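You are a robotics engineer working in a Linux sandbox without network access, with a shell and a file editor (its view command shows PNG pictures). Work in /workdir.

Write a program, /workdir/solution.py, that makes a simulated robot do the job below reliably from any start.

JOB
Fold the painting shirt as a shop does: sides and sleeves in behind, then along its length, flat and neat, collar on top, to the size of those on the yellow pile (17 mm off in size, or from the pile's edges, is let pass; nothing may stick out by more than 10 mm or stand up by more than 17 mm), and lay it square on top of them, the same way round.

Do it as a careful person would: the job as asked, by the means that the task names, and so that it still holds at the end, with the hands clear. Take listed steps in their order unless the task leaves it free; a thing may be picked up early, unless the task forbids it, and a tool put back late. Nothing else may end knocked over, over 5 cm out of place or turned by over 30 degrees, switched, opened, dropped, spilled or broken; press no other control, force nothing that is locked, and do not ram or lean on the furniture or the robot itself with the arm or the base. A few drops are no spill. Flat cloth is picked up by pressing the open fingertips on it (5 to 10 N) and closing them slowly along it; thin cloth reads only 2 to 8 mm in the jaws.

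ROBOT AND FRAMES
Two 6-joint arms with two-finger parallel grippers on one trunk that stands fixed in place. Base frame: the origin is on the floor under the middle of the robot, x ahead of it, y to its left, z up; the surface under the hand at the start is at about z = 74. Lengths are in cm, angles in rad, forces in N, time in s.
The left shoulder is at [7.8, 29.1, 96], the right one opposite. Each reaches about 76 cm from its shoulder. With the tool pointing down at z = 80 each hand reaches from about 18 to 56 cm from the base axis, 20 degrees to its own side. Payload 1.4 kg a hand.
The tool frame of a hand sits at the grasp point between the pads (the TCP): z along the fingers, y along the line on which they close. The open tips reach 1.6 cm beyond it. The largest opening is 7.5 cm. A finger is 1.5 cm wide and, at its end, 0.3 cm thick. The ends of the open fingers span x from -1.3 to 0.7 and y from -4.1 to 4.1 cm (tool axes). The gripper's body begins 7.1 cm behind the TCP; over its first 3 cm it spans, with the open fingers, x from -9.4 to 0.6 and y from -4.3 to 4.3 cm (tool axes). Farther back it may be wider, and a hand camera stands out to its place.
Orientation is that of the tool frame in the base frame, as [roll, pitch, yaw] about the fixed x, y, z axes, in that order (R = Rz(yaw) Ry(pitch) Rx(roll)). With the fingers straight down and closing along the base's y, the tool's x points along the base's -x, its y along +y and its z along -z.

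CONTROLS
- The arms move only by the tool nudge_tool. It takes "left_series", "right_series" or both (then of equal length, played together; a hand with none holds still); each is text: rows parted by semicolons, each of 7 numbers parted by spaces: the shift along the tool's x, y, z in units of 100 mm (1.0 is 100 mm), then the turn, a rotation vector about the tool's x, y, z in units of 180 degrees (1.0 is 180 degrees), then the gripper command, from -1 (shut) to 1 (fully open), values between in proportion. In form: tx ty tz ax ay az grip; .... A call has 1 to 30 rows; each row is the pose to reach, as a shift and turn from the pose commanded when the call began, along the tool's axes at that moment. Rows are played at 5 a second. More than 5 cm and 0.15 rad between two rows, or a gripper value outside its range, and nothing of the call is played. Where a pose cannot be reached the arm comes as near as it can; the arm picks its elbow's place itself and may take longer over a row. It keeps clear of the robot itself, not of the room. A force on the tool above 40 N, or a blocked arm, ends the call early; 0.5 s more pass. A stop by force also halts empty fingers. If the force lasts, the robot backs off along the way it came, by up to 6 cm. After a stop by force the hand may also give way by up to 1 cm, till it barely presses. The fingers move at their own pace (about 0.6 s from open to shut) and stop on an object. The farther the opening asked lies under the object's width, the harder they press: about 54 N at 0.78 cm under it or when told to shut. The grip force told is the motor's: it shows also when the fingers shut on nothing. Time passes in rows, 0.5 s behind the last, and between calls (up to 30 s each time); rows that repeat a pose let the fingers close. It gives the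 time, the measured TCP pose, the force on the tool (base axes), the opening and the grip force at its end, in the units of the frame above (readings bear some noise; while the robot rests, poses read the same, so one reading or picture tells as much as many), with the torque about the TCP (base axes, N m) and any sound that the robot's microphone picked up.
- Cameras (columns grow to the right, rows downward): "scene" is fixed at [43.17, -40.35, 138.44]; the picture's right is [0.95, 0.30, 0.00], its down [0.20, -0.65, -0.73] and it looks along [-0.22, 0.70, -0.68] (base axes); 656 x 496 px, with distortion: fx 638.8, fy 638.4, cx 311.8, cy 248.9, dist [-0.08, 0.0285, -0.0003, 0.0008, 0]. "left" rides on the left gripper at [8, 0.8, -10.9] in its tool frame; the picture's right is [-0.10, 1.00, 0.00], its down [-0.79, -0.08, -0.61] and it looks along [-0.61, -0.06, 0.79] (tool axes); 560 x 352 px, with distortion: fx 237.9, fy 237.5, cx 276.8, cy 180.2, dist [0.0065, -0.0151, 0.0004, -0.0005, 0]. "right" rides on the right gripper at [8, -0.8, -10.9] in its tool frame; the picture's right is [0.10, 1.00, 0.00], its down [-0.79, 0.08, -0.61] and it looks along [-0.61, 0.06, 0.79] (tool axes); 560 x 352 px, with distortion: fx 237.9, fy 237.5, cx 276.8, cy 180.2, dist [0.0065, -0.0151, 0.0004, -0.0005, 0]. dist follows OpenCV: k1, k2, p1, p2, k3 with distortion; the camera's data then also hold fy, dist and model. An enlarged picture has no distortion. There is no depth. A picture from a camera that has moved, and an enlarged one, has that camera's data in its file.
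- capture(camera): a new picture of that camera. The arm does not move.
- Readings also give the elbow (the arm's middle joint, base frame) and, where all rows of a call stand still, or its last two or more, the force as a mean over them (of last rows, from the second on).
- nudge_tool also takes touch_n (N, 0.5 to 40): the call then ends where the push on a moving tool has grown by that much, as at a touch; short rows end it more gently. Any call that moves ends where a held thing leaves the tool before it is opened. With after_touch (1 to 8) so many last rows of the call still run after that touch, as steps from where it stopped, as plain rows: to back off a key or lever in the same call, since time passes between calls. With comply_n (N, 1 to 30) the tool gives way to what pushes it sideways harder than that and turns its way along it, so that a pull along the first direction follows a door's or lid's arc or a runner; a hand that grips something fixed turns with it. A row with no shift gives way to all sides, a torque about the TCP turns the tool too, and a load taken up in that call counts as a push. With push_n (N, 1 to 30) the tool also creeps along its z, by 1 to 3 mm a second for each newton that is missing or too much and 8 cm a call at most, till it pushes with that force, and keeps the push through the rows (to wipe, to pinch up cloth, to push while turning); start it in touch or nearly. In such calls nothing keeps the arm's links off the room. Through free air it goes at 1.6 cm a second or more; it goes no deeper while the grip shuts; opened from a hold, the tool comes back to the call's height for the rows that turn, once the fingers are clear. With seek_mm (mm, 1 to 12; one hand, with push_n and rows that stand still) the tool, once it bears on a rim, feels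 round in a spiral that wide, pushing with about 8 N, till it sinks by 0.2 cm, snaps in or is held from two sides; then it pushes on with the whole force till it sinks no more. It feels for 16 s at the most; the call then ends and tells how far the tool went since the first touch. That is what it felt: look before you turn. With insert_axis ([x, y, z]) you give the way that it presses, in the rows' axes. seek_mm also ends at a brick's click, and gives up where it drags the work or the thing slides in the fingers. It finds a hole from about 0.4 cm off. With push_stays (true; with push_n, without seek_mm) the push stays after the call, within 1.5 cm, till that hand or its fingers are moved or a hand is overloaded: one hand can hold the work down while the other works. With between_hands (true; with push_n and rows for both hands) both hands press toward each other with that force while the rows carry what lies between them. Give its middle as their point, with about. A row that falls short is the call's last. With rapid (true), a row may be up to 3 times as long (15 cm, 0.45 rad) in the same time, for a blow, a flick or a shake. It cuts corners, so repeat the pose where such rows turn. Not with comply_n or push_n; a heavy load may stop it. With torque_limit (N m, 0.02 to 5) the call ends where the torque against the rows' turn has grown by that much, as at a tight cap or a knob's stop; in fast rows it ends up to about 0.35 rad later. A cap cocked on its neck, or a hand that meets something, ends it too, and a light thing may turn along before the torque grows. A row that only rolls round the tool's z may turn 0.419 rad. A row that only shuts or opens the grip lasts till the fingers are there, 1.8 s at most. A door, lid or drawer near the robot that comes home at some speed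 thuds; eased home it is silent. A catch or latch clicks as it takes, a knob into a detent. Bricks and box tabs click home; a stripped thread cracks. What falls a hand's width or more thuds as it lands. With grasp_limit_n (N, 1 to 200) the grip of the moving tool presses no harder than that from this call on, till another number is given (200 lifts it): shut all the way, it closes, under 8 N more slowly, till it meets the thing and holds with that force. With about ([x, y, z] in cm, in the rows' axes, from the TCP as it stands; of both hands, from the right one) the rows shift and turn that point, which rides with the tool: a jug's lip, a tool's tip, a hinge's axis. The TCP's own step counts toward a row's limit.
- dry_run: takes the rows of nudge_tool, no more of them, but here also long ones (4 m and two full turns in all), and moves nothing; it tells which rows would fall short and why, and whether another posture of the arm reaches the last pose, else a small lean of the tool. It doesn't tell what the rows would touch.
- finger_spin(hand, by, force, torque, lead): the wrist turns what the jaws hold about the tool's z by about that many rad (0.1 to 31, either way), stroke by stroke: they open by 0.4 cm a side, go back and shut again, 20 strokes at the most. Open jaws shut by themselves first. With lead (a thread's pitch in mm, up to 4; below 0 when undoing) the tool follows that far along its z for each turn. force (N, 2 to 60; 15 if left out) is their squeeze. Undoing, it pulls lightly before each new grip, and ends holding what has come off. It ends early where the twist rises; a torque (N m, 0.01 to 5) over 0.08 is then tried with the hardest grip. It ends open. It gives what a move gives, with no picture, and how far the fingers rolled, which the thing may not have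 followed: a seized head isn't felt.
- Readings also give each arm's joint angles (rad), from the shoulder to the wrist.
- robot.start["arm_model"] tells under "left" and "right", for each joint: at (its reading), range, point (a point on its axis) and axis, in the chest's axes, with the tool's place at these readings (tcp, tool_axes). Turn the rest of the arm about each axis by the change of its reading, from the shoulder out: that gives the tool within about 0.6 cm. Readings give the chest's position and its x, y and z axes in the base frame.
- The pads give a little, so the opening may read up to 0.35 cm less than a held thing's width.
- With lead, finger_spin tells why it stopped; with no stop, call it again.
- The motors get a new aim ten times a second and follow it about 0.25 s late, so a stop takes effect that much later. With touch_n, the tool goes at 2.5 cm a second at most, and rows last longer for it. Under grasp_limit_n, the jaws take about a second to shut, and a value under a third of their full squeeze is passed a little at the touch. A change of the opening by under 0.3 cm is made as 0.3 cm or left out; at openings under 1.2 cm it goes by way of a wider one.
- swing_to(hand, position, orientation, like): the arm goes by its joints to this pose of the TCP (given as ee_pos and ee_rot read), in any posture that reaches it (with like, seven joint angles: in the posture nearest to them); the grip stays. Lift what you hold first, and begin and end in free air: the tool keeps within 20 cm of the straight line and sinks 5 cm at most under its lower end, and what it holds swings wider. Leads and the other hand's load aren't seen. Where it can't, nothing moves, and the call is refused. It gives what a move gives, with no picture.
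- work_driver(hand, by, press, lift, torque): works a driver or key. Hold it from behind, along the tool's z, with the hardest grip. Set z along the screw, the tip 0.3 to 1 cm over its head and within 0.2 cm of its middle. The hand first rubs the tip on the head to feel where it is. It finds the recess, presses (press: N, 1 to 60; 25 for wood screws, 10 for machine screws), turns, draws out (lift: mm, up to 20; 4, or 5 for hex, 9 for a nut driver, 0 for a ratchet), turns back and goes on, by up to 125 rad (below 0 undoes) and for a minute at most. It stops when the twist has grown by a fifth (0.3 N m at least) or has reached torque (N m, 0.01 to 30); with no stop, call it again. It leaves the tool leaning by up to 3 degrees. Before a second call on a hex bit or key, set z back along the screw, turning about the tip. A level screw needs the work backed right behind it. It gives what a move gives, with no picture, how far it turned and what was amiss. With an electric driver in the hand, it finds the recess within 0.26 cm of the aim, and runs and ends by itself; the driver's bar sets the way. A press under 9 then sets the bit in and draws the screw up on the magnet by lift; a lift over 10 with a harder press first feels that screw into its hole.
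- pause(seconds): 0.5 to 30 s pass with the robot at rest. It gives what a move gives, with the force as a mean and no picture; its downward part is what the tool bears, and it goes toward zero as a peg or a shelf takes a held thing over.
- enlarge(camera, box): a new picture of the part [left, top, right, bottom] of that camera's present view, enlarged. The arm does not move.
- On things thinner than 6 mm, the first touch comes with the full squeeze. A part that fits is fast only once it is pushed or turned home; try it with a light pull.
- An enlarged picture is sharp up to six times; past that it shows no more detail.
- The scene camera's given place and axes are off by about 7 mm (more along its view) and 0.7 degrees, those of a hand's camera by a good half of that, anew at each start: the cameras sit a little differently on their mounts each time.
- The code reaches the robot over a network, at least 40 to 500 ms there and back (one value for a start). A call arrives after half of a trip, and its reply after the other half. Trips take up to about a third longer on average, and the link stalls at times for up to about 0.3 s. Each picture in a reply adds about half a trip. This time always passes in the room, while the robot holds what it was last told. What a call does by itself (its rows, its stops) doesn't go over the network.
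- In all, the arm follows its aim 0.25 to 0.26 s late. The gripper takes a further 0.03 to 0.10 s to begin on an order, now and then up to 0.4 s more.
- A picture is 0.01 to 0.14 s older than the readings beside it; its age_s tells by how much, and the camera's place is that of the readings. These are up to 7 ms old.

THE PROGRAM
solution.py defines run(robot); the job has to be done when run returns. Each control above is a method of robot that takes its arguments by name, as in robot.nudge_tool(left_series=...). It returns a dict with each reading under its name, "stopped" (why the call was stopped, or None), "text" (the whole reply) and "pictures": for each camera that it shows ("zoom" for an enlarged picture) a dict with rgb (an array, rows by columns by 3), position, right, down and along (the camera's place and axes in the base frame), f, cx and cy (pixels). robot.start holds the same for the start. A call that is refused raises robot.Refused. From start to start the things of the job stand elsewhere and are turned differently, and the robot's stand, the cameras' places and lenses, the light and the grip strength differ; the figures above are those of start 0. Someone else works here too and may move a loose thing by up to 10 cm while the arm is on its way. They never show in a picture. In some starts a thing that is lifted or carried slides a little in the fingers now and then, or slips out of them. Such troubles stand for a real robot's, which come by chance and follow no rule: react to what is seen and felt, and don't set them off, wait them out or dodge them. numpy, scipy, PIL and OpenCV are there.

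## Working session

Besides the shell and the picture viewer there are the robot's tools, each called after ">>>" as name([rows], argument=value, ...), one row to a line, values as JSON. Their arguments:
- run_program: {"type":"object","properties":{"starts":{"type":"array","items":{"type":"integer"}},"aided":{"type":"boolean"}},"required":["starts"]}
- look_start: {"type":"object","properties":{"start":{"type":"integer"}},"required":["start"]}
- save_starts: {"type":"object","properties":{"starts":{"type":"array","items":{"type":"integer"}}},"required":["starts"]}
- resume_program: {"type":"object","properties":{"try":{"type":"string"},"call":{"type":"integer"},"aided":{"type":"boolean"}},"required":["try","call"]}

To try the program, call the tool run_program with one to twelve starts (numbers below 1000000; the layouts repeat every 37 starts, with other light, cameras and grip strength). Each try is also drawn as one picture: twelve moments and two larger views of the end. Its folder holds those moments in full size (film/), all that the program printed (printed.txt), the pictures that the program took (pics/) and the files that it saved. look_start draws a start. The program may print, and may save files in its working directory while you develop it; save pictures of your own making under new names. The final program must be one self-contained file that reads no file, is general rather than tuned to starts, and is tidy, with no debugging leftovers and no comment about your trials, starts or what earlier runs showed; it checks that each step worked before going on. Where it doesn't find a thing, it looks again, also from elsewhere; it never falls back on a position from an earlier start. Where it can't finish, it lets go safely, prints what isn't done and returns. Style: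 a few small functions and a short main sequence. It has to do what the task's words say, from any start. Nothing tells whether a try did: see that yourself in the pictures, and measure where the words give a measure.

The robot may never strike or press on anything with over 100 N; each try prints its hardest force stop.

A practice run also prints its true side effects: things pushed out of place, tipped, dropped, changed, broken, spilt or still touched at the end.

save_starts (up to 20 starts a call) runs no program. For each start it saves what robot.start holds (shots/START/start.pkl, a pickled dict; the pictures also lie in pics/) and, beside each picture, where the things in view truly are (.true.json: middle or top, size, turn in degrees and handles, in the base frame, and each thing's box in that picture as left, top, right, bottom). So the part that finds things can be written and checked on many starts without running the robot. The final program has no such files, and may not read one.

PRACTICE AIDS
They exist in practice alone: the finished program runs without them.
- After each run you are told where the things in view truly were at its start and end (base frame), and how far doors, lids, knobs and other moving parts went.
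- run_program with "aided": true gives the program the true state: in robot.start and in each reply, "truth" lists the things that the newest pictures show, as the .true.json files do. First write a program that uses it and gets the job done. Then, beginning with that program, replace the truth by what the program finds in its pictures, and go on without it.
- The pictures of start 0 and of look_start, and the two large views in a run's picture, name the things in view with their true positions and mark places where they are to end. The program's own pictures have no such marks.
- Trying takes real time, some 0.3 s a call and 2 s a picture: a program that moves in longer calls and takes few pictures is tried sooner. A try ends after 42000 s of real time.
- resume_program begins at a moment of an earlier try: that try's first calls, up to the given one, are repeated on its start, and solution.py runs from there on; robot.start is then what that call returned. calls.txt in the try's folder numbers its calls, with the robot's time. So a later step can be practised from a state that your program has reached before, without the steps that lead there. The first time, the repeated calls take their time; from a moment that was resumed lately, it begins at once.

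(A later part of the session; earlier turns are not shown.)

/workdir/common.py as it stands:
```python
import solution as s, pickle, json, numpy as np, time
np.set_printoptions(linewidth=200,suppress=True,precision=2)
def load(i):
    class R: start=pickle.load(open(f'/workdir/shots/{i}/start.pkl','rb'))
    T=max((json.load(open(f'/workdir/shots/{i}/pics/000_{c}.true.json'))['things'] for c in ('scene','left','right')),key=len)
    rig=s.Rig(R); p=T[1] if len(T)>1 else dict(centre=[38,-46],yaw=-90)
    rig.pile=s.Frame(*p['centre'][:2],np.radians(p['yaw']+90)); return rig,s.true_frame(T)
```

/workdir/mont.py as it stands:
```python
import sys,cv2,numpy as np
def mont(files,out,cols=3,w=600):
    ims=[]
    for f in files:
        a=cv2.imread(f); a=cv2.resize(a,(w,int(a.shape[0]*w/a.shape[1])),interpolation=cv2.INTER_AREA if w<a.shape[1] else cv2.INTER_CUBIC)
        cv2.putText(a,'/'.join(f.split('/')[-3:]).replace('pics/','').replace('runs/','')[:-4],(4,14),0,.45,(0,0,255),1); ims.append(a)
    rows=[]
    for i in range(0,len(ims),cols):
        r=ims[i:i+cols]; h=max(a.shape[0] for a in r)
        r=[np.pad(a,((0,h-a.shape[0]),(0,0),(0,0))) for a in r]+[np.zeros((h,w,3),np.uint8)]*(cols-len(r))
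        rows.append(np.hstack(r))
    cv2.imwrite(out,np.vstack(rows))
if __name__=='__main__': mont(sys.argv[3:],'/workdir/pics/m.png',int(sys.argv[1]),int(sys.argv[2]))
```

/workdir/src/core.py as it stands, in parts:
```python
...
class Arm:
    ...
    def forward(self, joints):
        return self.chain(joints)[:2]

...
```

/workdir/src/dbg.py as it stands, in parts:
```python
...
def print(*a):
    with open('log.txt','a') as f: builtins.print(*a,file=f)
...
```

```bash
cd /workdir && export OMP_NUM_THREADS=1 && cat > crop.py <<'E'
"crop.py RUN TAG [cols] [view index] [z] [k]: top views round the cloth, one per start"
import sys,glob,pickle,cv2,numpy as np
A=sys.argv; run,tag=A[1:3]; cols=int(A[3]) if len(A)>3 else 6; ims=[]
for f in sorted(glob.glob(f'/workdir/runs/{run}_start*/views_{tag}.pkl')):
    (eye,view),p=pickle.load(open(f,'rb'))[int(A[4]) if len(A)>4 else -1]; t=f.split('_')[-1][:-4]; big=t[0] in 'AB'
    m=p['target']; z=float(A[5]) if len(A)>5 and float(A[5]) else m[2]+.5; hx,hy,k=(26,16,7.5) if big else (16,16,11)
    if len(A)>6: k=float(A[6])
    a,b=np.meshgrid(m[0]-np.arange(-hx,hx,1/k),m[1]-np.arange(-hy,hy,1/k),indexing='ij')
    Y=(np.stack([a,b,a*0+z],-1)-eye)@view; n=Y[...,:2]/np.maximum(Y[...,2:],1e-3); r=np.minimum((n*n).sum(-1),3); d=p['dist']; n=n*(1+d[0]*r+d[1]*r*r)[...,None]
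    im=cv2.remap(p['rgb'][...,::-1].copy(),np.float32(n[...,0]*p['f']+p['cx']),np.float32(n[...,1]*p['fy']+p['cy']),cv2.INTER_CUBIC)
    cv2.putText(im,f.split('/')[-2]+' '+t,(4,14),0,.5,(0,0,255),1); ims.append(im)
ims+=[ims[0]*0]*(-len(ims)%cols)
cv2.imwrite('/workdir/pics/%s.png'%tag[0],np.vstack([np.hstack(ims[i:i+cols]) for i in range(0,len(ims),cols)]))
E
python crop.py 017 B 6; python crop.py 017 C 4 -2;  python crop.py 017 D 5 -2; for d in runs/017_*; do echo $d; head -1 $d/log.txt; sed -n '/^B ends/,$p' $d/log.txt | grep "^folds\|^shut\|^\[\|^C t\|FAIL\|^D t\|^real"; done
```

```text
runs/017_start14
(10, 0.5, 4.5, 9, 4, 0, 0.8, 6, 9)
folds [23.   3.2] 12.9 [10.9 10.8 10.2  8.9] [-1.1 -0.4  0.2  5. ]
shut 106.1 left 0.49 [ 0.7 -0.5  0.4] right 0.51 [0.2 1.  0.3]
[0.49, 0.51]
[0.47, 0.49]
C t 131.6 corners [[5.8, 8.3], [6.9, -7.1], [5.9, -0.7], [5.5, 1.9], [10.2, 0.4]] top 78.4
D t 155.3 corners [[9.5, 9.5], [6.9, -5.8], [8.6, -2.2], [8.7, 3.3], [12.2, -1.9]] top 82.6
real 997.1874711513519
runs/017_start20
(9.5, 0.5, 7.5, 9, 3, 0, 0.5, 5, 8)
folds [20.   2.3] 10.0 [9.2 9.7 7.6 8.6] [-1.2 -0.4  0.1  1.2]
shut 110.5 left 0.69 [ 1.1 -1.   0.4] right 0.66 [0.4 1.1 0.3]
[0.69, 0.63]
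[0.69, 0.63]
C t 142.9 corners [[5.0, 10.1], [6.7, -2.2], [3.2, 5.0], [6.3, 0.9], [9.2, 1.0]] top 78.5
D t 166.8 corners [[10.7, 8.4], [9.0, -3.9], [7.0, 2.7], [9.6, -1.5], [12.1, -3.7]] top 82.8
real 1223.9067785739899
runs/017_start22
(9.5, 0.5, 7.5, 14, 4, 0, 1, 6, 8)
folds [23.1  3.6] 9.6 [ 9.6 11.2  8.4  5.5] [-1.6 -0.4  0.7  3. ]
shut 140.1 left 0.76 [ 0.4 -1.1  0.8] right 0.74 [0.2 1.1 0.5]
[0.71, 0.71]
[0.71, 0.69]
C t 177.0 corners [[7.6, 0.7], [4.3, -13.6], [3.7, 0.5], [2.7, -3.9], [10.3, -3.2]] top 78.7
FAIL a move ended early: stopped in row 8 (right hand): the force on the tool passed its limit at 40 N (the readings are from after the stop); the commanded pose is now the measured one
real 1186.1859910488129
runs/017_start23
(9.5, 0, 6, 9, 4, 0, 0.8, 6, 11)
folds [22.1  5.9] 8.9 [ 9.2 10.1  9.6  8.8] [-1.3 -0.4  0.4  2.5]
shut 126.8 left 0.59 [ 0.5 -0.8  0.6] right 0.65 [0.5 1.  0.6]
[0.59, 0.65]
[0.59, 0.63]
C t 156.1 corners [[5.7, 4.9], [3.7, -12.7], [4.8, -1.5], [4.7, -2.1], [9.4, -1.9]] top 78.6
D t 186.1 corners [[10.7, 6.1], [5.2, -11.9], [7.9, -0.2], [8.1, -0.9], [12.0, -2.4]] top 83.0
real 1145.6796164512634
runs/017_start3
(10, 1, 6, 20, 3.5, 6, 0.6, 6, 9)
folds [21.2  5.8] 8.6 [ 8.8  9.6 10.1 10.1] [-0.9 -0.5  0.3  1.7]
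shut 117.8 left 0.67 [ 1.  -1.7  0.1] right 0.82 [0.8 1.1 0.5]
[0.67, 0.8]
[0.65, 0.78]
C t 145.7 corners [[7.3, 3.8], [5.6, -13.6], [3.6, 0.6], [2.9, -4.0], [9.9, -0.6]] top 78.2
FAIL a move ended early: stopped in row 8 (right hand): the force on the tool passed its limit at 46 N (the readings are from after the stop); the commanded pose is now the measured one
real 995.2252233028412
runs/017_start31
(9.5, 0, 6, 14, 3, 0, 0.5, 5, 11)
folds [22.7  5. ] 10.6 [10.   9.6  9.9  8.8] [-0.7 -0.3  0.2  5. ]
shut 115.6 left 0.70 [ 0.6 -1.2  0.6] right 0.63 [0.3 1.5 0.5]
[0.68, 0.61]
[0.66, 0.59]
C t 135.1 corners [[7.3, 5.1], [4.9, -12.5], [5.1, 0.6], [4.4, -0.7], [10.2, -0.8]] top 77.9
D t 158.6 corners [[10.8, 5.3], [4.8, -12.3], [7.9, 1.6], [7.0, -0.2], [12.1, -0.3]] top 81.3
real 1180.9711627960205
runs/017_start32
(9.5, 0, 7.5, 9, 5, 0, 1, 6, 6.5)
folds [21.4  4.7] 11.2 [10.2  9.7  9.1  7.8] [-1.6 -0.3  0.1  0.7]
shut 109.8 left 0.73 [-0.1 -0.3  0.2] right 0.78 [0.  0.8 0.6]
[0.7, 0.73]
[0.7, 0.7]
C t 135.2 corners [[3.6, 3.7], [6.7, -3.2], [5.2, 0.8], [2.3, 0.3], [9.2, 1.1]] top 78.4
D t 158.4 corners [[5.3, 19.2], [7.6, 11.4], [6.8, 3.6], [3.3, 15.7], [12.2, 0.6]] top 84.3
real 1198.1141674518585
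runs/017_start34
(9, 0, 7.5, 9, 4, 12, 0.8, 7.5, 8)
folds [22.6  8.5] 12.9 [8.1 8.7 9.6 7.7] [-1.1 -0.4  0.2  1.4]
shut 129.3 left 0.70 [ 0.4 -0.9  0.7] right 0.78 [0.2 0.9 0.6]
[0.7, 0.76]
[0.7, 0.73]
C t 160.1 corners [[4.5, 2.1], [4.3, -10.0], [5.0, -2.2], [0.7, -6.4], [8.0, -2.3]] top 78.5
D t 186.0 corners [[7.9, 7.7], [6.1, -7.9], [7.3, 0.1], [3.0, -2.9], [10.6, -0.7]] top 81.8
real 1321.3324711322784
runs/017_start4
(9.5, 0.5, 7.5, 9, 4, 0, 0.8, 6, 8)
folds [25.8 17.4] 8.4 [ 9.1 10.2  7.1  7.7] [-0.8 -0.4  0.4  6.2]
shut 120.1 left 0.67 [ 1.2 -0.8  0.7] right 0.73 [0.7 1.5 0.6]
[0.67, 0.73]
[0.64, 0.7]
C t 143.8 corners [[6.0, 0.4], [3.1, -11.5], [4.2, 0.8], [4.5, -3.2], [9.8, -4.2]] top 79.0
D t 169.3 corners [[11.8, 4.6], [3.9, -10.0], [8.4, 2.2], [9.9, 3.9], [11.9, -4.9]] top 82.2
real 1142.0239660739899
runs/017_start6
(9, 0, 6, 9, 3, 12, 0.3, 5, 8)
folds [23.1  7.1] 11.8 [9.1 7.9 8.6 8.5] [-1.  -0.3  0.1  0.8]
shut 123.5 left 0.66 [ 0.5 -0.3  0.5] right 0.66 [0.2 1.1 0.6]
[0.66, 0.66]
[0.63, 0.63]
C t 155.8 corners [[6.1, 8.0], [7.2, -2.2], [5.6, 4.8], [4.9, -1.2], [10.5, 1.1]] top 78.4
D t 179.9 corners [[10.5, 8.6], [9.1, -4.8], [8.5, 1.6], [7.6, -2.2], [12.1, -3.3]] top 83.0
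real 1328.175841808319
runs/017_start8
(9, 0, 7.5, 14, 2, 12, 0.8, 6, 6.5)
folds [22.6  3.7] 15.5 [7.6 9.4 8.1 8.4] [-1.1 -0.4  1.   3. ]
shut 147.7 left 0.70 [ 0.9 -0.6  0.3] right 0.67 [0.1 1.5 0.8]
[0.7, 0.64]
[0.7, 0.62]
C t 185.3 corners [[5.6, 6.0], [5.8, -6.4], [5.6, 1.1], [3.3, -1.7], [9.8, 4.3]] top 78.9
FAIL a move ended early: stopped in row 7 (right hand): the force on the tool passed its limit at 45 N (the readings are from after the stop); the commanded pose is now the measured one
real 1164.8947706222534
runs/017_start9
(10, 0.5, 7.5, 6, 3.5, 0, 1, 7.5, 9)
folds [21.8 10.5] 9.9 [ 9.4 10.4 10.8 10.1] [-1.3 -0.6  0.4  2.5]
shut 141.4 left 0.68 [ 0.4 -1.   0.8] right 0.74 [0.5 0.9 0.5]
[0.68, 0.74]
[0.68, 0.74]
C t 171.0 corners [[9.7, 7.7], [2.3, -11.8], [2.6, 0.2], [1.8, 1.2], [10.0, -1.7]] top 77.9
D t 201.2 corners [[13.7, 6.3], [3.2, -12.5], [6.8, 0.4], [6.2, 1.9], [12.1, -3.2]] top 82.0
real 1265.287346124649
```

View /workdir/pics/C.png

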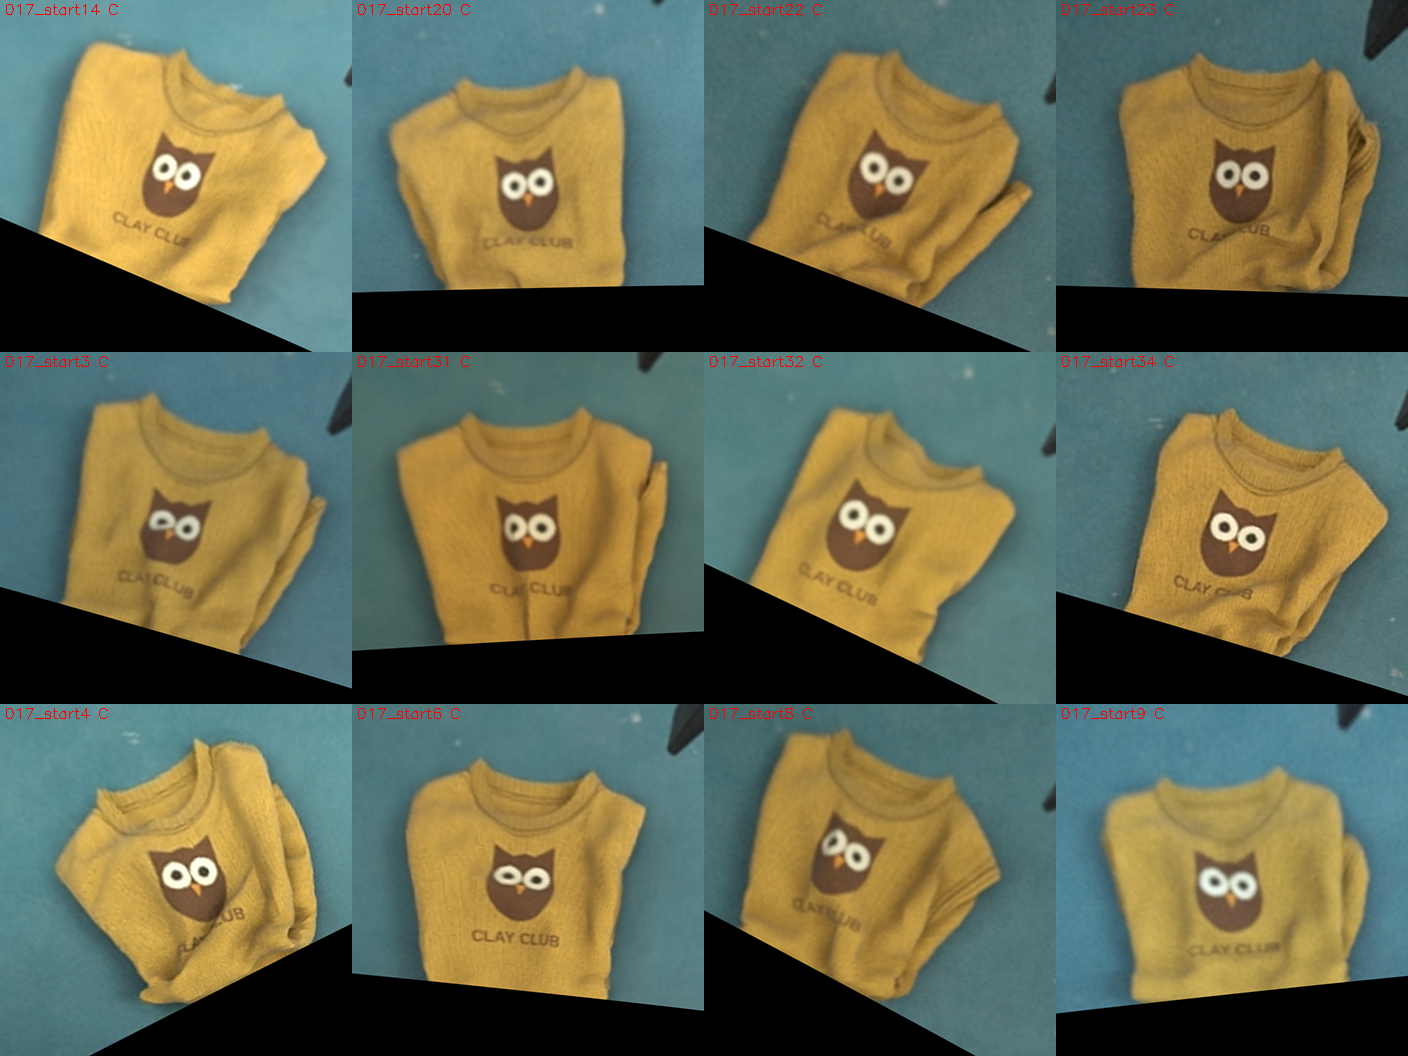

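View /workdir/pics/D.png

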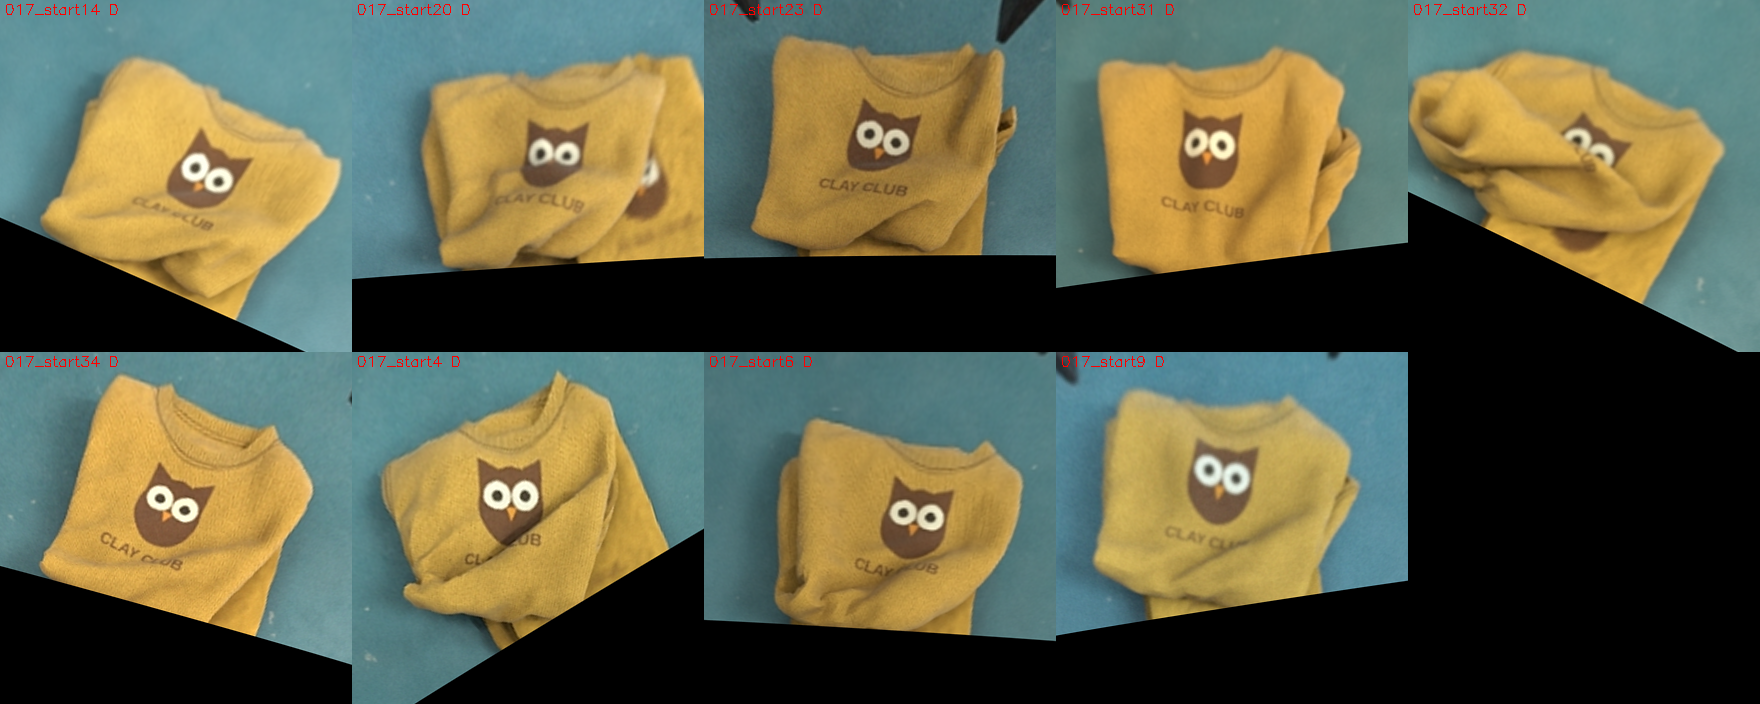

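```bash
cd /workdir && for d in runs/017_*; do echo $d $(grep "^A t\|^B t" $d/log.txt | cut -d' ' -f5-); done; python mont.py 4 450 runs/017_start{31,23,32,6}/s*_Cup_{scene,right}.png  runs/017_start{31,23}/s*_D{up,on}_scene.png
```

```text
runs/017_start14 [[0.9, 5.1], [0.7, -14.9], [35.5, -23.4], [35.4, -1.2], [43.4, 1.6]] top 76.6 [[1.2, 2.3], [0.3, -8.3], [33.6, 1.1], [35.4, -3.8], [42.9, -1.1]] top 76.7
runs/017_start20 [[-0.2, 14.9], [0.6, -4.1], [35.1, 5.1], [34.5, 23.8], [42.8, -1.0]] top 76.3 [[-0.1, 4.9], [0.9, -0.7], [34.6, 7.7], [34.4, -2.6], [42.6, 2.3]] top 76.4
runs/017_start22 [[1.3, 4.0], [0.5, -15.3], [35.0, -25.3], [35.1, -2.9], [44.0, -0.3]] top 76.4 [[2.1, 3.6], [1.0, -8.0], [34.5, 0.1], [35.2, -4.6], [43.9, -2.7]] top 76.5
runs/017_start23 [[-0.2, 4.9], [-0.7, -12.9], [34.0, -22.9], [33.7, -1.1], [42.4, 2.4]] top 76.5 [[0.1, 3.4], [-0.6, -7.4], [33.3, 2.1], [34.1, -4.6], [42.2, -0.7]] top 77.0
runs/017_start3 [[0.3, 3.2], [0.1, -15.7], [34.8, -24.7], [33.4, -0.8], [43.0, 0.8]] top 76.2 [[0.4, 3.0], [0.7, -8.7], [34.7, 1.7], [33.3, -2.9], [42.6, -1.5]] top 76.8
runs/017_start31 [[0.7, 4.9], [0.2, -14.8], [34.8, -24.4], [34.0, -2.3], [43.5, 0.8]] top 76.3 [[0.4, 1.6], [0.3, -7.0], [34.9, 1.0], [33.8, -5.2], [43.0, -2.6]] top 76.7
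runs/017_start32 [[1.2, 5.1], [1.0, -13.9], [35.8, -23.2], [35.7, -3.0], [43.8, 1.8]] top 76.1 [[0.2, 1.9], [1.2, -6.6], [34.1, 1.9], [35.5, -6.7], [42.8, -0.9]] top 76.6
runs/017_start34 [[-0.6, 4.8], [-1.0, -13.4], [33.7, -23.1], [33.5, -4.2], [42.2, 2.2]] top 76.6 [[-0.6, 0.7], [-1.1, -5.8], [32.9, 3.2], [33.4, -8.2], [41.9, -1.8]] top 76.5
runs/017_start4 [[2.6, 2.1], [2.8, -12.7], [33.3, -24.6], [34.9, -4.0], [44.1, -1.0]] top 77.2 [[2.4, -1.0], [1.4, -6.7], [35.4, -1.7], [34.3, -6.7], [43.9, -5.0]] top 77.0
runs/017_start6 [[0.9, 4.7], [1.7, -15.7], [36.6, -23.7], [34.6, -1.4], [44.3, 1.9]] top 76.6 [[-0.2, 1.2], [0.6, -4.7], [34.9, 2.8], [33.2, -5.7], [43.0, -1.5]] top 76.7
runs/017_start8 [[0.9, 3.0], [0.8, -13.2], [35.6, -22.7], [35.2, -3.1], [43.4, 2.7]] top 76.0 [[1.1, 0.3], [0.4, -7.1], [34.0, 3.1], [35.0, -6.4], [42.8, -0.2]] top 76.5
runs/017_start9 [[1.4, 4.5], [0.7, -15.2], [35.0, -25.8], [34.8, -2.6], [44.2, -0.6]] top 76.3 [[1.7, 4.8], [1.3, -10.7], [34.8, -0.1], [34.3, -4.6], [43.7, -2.8]] top 76.6
```

View /workdir/pics/B.png

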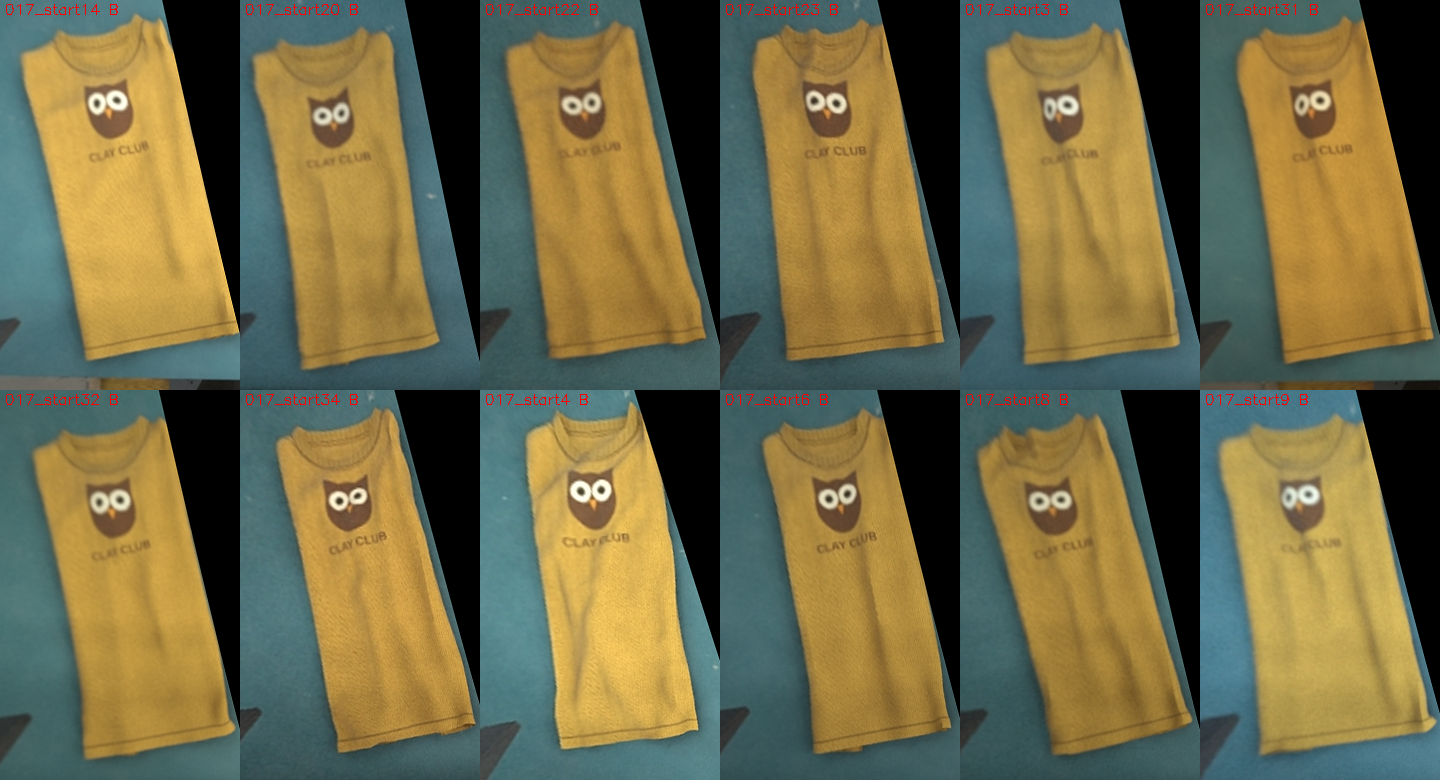

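View /workdir/pics/m.png

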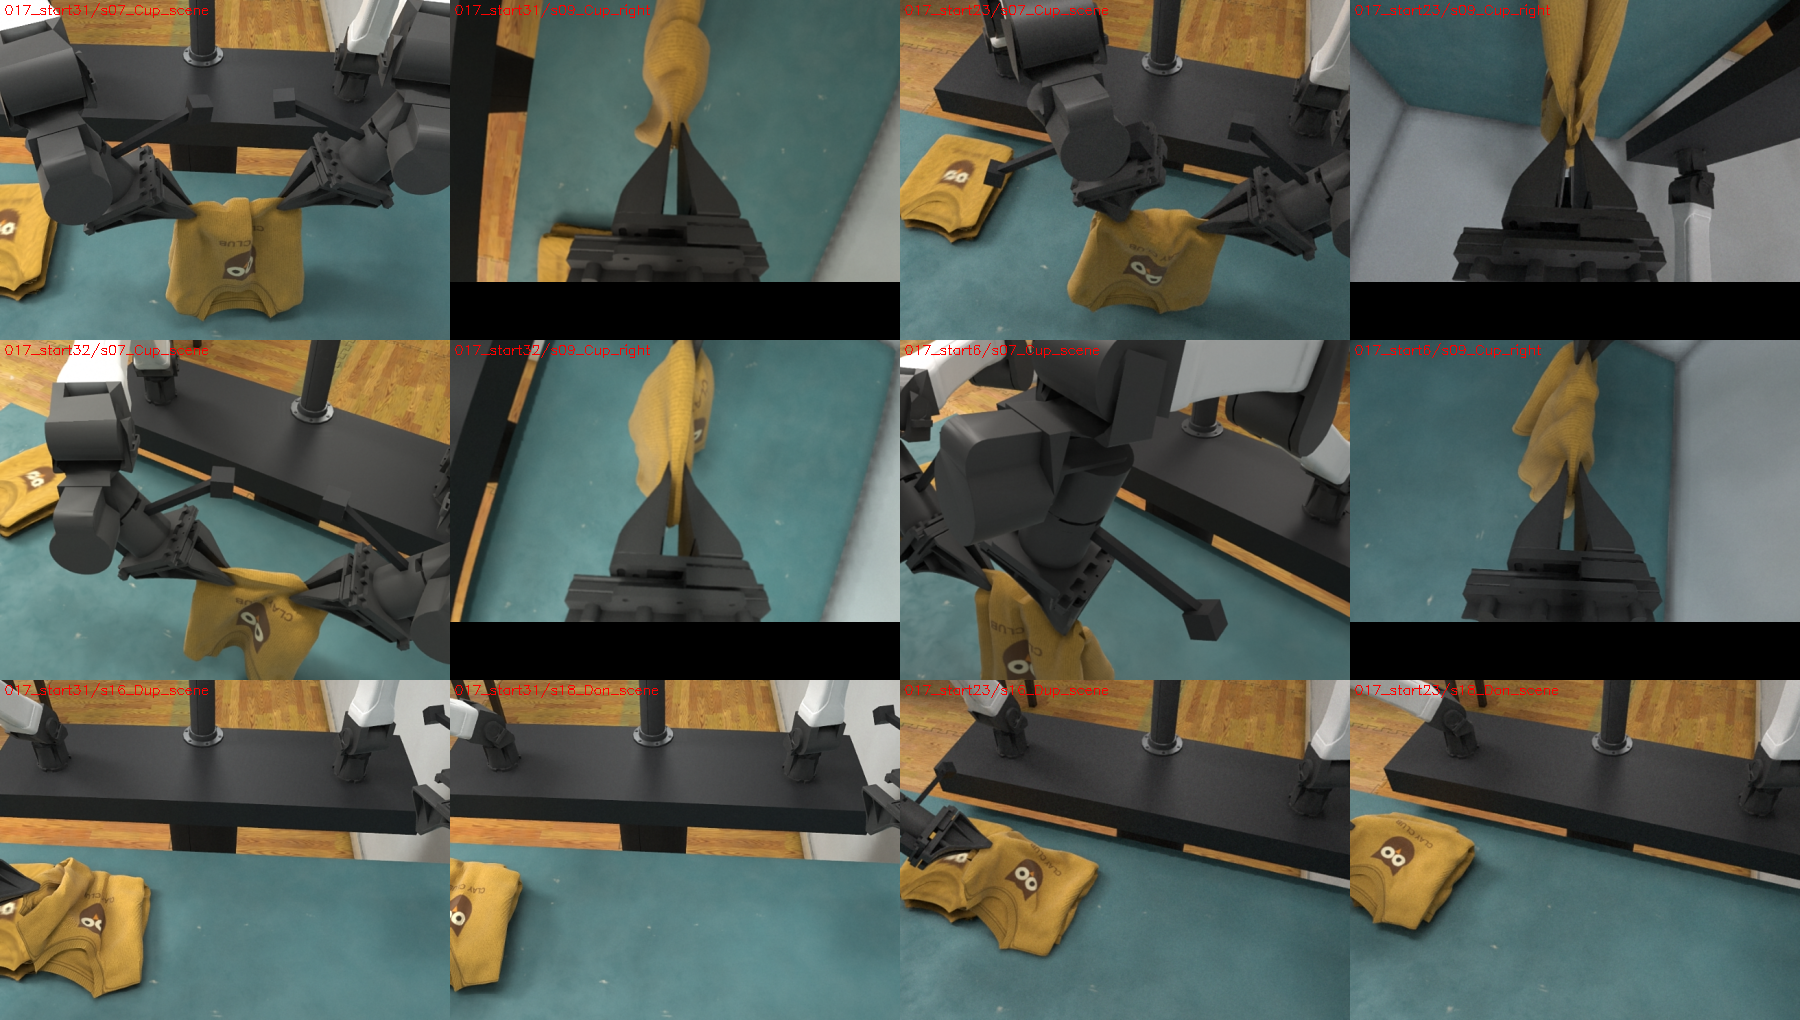

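```bash
cd /workdir && export OMP_NUM_THREADS=1 && cat > t2.py <<'E'
from common import *
import glob,re
rig,S=load(0); X=[];Y=[];FF=[]
for f in glob.glob('runs/017_*/log.txt'):
    for l in open(f):
        if l.startswith('defl'):
            v=[json.loads(x) for x in re.findall(r'\[[^\]]*\]',l)]
            for a,(q,d,F) in zip(rig.arms,(v[:3],v[3:])):
                q=np.array(q); J=(a.forward(q+1e-6*np.eye(6))[0]-a.forward(q)[0])/1e-6/100
                X.append(J@F); Y.append(d); FF.append(F)
X=np.array(X);Y=np.array(Y);FF=np.array(FF)
for j in range(6):
    c=np.polyfit(X[:,j],Y[:,j],1); print(j,'K',-1/c[0],'c',c[1].round(4),'rms',np.std(Y[:,j]-np.polyval(c,X[:,j])).round(4),'std',Y[:,j].std().round(4),'mean',Y[:,j].mean().round(4),X[:,j].mean().round(2))
print(np.c_[FF,X,Y*100][:16])
E
python t2.py; sed -n '/^B ends/,$p' runs/017_start31/log.txt | grep -v defl
```

```text
0 K 655.4036473583069 c 0.0003 rms 0.0017 std 0.0019 mean 0.0004 -0.06
1 K 767.4690733206411 c 0.0096 rms 0.0052 std 0.0055 mean 0.0146 -3.8
2 K 442.87891111460215 c -0.0005 rms 0.0085 std 0.0089 mean 0.0013 -0.8
3 K 128.52297622115574 c -0.0085 rms 0.0157 std 0.0168 mean -0.015 0.83
4 K 29.322117932285693 c 0.0047 rms 0.011 std 0.0255 mean 0.0202 -0.45
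5 K 83.75211830107696 c 0.0049 rms 0.0035 std 0.0041 mean 0.0058 -0.07
[[ -7.9    1.8   10.     0.22  -4.12  -0.73   0.21   0.08  -0.03  -0.1    1.6   -0.3    1.     0.5    0.9 ]
 [  2.8    0.5   11.2   -1.25  -5.88  -3.08  -0.23  -0.3    0.05   0.2    2.5   -2.    -1.3    0.2    0.4 ]
 [-10.4    3.7   10.5    0.39  -4.24  -0.6    1.2    0.35  -0.2   -0.1    1.9   -0.     0.    -0.     0.7 ]
 [ -0.5   -1.    10.1   -0.05  -3.3   -1.2    0.72  -0.27  -0.04  -0.1    0.6    1.    -3.4    0.9    0.3 ]
 [ -3.1    1.2   12.    -0.09  -3.49  -0.82   0.33  -1.49  -0.08  -0.     1.5   -0.    -1.8    4.5    0.7 ]
 [ -6.6   -4.2    8.3    0.78  -2.48   0.45   1.22  -1.09  -0.33   0.2    1.6   -1.    -0.5    2.9    0.7 ]
 [ -9.5    1.1    7.3   -0.16  -2.51   0.42   0.66   0.09  -0.03  -0.3    1.1    0.2    1.6    0.5    0.7 ]
 [ -2.1   -3.     7.5    0.42  -3.72  -1.53  -0.18   0.13  -0.03   0.     1.4   -0.1    1.8   -0.7    1.1 ]
 [ -9.4    0.7    8.8    0.08  -3.47  -0.23   0.34   0.02  -0.01  -0.1    1.1    0.4    2.5    0.6    0.3 ]
 [ -2.6   -7.8    9.4   -0.5   -3.92  -0.71   0.58   0.52  -0.17   0.     1.7   -0.3    2.8   -1.     1.1 ]
 [ -8.6    2.7    7.4   -0.37  -2.65   0.2    0.67   0.47  -0.16  -0.2    1.9   -0.7    1.1    0.2    0.4 ]
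 [ -2.3   -5.6    9.6   -0.35  -3.07  -0.11   1.     0.73   0.24  -0.1    1.5   -0.2   -1.6   -2.    -0.7 ]
 [ -8.1    1.6    8.9    0.23  -3.75  -0.66   0.22   0.33  -0.1   -0.2    1.7   -0.5    2.8   -0.1    0.4 ]
 [ -2.1   -4.4    9.5   -0.16  -3.28  -0.56   0.71   0.68   0.18  -0.2    1.4   -0.2   -1.1   -2.3   -0.7 ]
 [ -5.     0.5    9.5    0.05  -2.5    0.21   1.02  -1.07  -0.21  -0.     1.6   -0.3   -2.     3.8    0.7 ]
 [ -8.7   -6.5    6.4    1.4   -1.67   0.53   1.75  -1.09   0.43   0.     3.4   -4.     1.3    1.5    1.  ]]
B ends at 96.3
folds [22.7  5. ] 10.6 [10.   9.6  9.9  8.8] [-0.7 -0.3  0.2  5. ]
plan 3 0.7 0.8 31 0.7 gap 7.3
press left -0.40 0.64 10.4 right -0.40 0.52 7.1
press left -0.60 0.64 10.3 right -0.90 0.41 8.5
press left -0.81 0.63 11.7 right -1.30 0.38 10.5
press left -0.94 0.53 12.4 right -1.55 0.37 11.9
shut 115.6 left 0.70 [ 0.6 -1.2  0.6] right 0.63 [0.3 1.5 0.5]
[0.68, 0.61]
[0.66, 0.59]
C t 135.1 corners [[7.3, 5.1], [4.9, -12.5], [5.1, 0.6], [4.4, -0.7], [10.2, -0.8]] top 77.9
C ends at 138.2
packet 10.444574301728863 -12.374976706098279 -11.852492542011168
plan 1 0.1 0.5 47 0.3 gap False
D 6 4.96 [37.7 -6.  75.2] [38.1 -5.9 75.1] [-4.4 -1.4  2.5]
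D 12 0.34 [38.2 -7.6 74.6] [38.3 -8.1 74. ] [-0.8  2.5  4.8]
D 25 0.32 [ 37.5 -22.7  85. ] [ 37.  -22.8  85. ] [-4.5  3.1  1.2]
D 34 0.32 [ 38.8 -40.8  84.7] [ 38.8 -40.6  85. ] [-6.3  5.8 -0.1]
D 48 4.03 [ 39.4 -47.6  89. ] [ 39.5 -47.3  89.6] [ 4.6 -5.7 -1.1]
D t 158.6 corners [[10.8, 5.3], [4.8, -12.3], [7.9, 1.6], [7.0, -0.2], [12.1, -0.3]] top 81.3
D ends at 161.3
real 1180.9711627960205
```

```bash
cd /workdir && for d in runs/017_*; do echo $d $(head -1 $d/log.txt | cut -d, -f7-) $(grep "^D [0-9]" $d/log.txt | cut -d' ' -f3) $(grep "^D 6" $d/log.txt | cut -d' ' -f4-) $(grep STOP $d/log.txt | grep -o "right_ft_force[^']*"); done; python mont.py 4 450 runs/017_start{31,23,34,9}/s*_Din_right.png  runs/017_start{31,23,34,9}/s*_Dup_right.png runs/017_start{6,14,34,9}/s*_Dup_scene.png
```

```text
runs/017_start14 0.8, 6, 9) 5.99 0.65 0.63 0.63 4.05 [ 34.2 -16.5 75.8] [ 34.6 -16.1 76.1] [-1.6 -2.2 0. ]
runs/017_start20 0.5, 5, 8) 4.98 0.69 0.63 0.63 4.03 [37.1 -6.6 75.2] [37.3 -6.5 75.1] [-3.3 -2.4 2.6] right_ft_force: [0.4, 1.4, 1.1]
runs/017_start22 1, 6, 8) right_ft_force: [-2.7, 1.5, 2.4]
runs/017_start23 0.8, 6, 11) 6.0 0.68 0.68 0.68 3.97 [36.4 -6.3 76.3] [36.7 -6.2 76.1] [-3.9 -1.7 3.9]
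runs/017_start3 0.6, 6, 9) right_ft_force: [2.0, 0.1, 3.8] right_ft_force: [3.2, 2.0, 5.9] right_ft_force: [-2.2, -0.8, 5.5]
runs/017_start31 0.5, 5, 11) 4.96 0.34 0.32 0.32 4.03 [37.7 -6. 75.2] [38.1 -5.9 75.1] [-4.4 -1.4 2.5]
runs/017_start32 1, 6, 6.5) 5.96 0.39 0.39 0.39 4.0 [ 33.5 -15.4 76.5] [ 34. -15.5 76.4] [-2.8 -2.5 5.7]
runs/017_start34 0.8, 7.5, 8) 7.51 0.84 0.54 0.54 3.97 [34. -8.8 76.8] [34.6 -8.8 76.6] [-3. -0.6 2.2]
runs/017_start4 0.8, 6, 8) 5.94 0.5 0.48 0.48 3.98 [41.9 -1.5 76. ] [42. -0.9 76.1] [10.8 -1.9 3. ]
runs/017_start6 0.3, 5, 8) 5.0 0.77 0.66 0.66 4.03 [36.9 -7.7 74.9] [37.1 -7.6 74.6] [-4.4 -2.8 2.9]
runs/017_start8 0.8, 6, 6.5) right_ft_force: [-2.6, -1.5, 3.2] right_ft_force: [-0.3, -3.6, 8.4]
runs/017_start9 1, 7.5, 9) 7.47 0.4 0.4 0.4 4.0 [37.5 -7.8 77. ] [37.5 -7.3 77.1] [ 1. -4.4 4.6]
```

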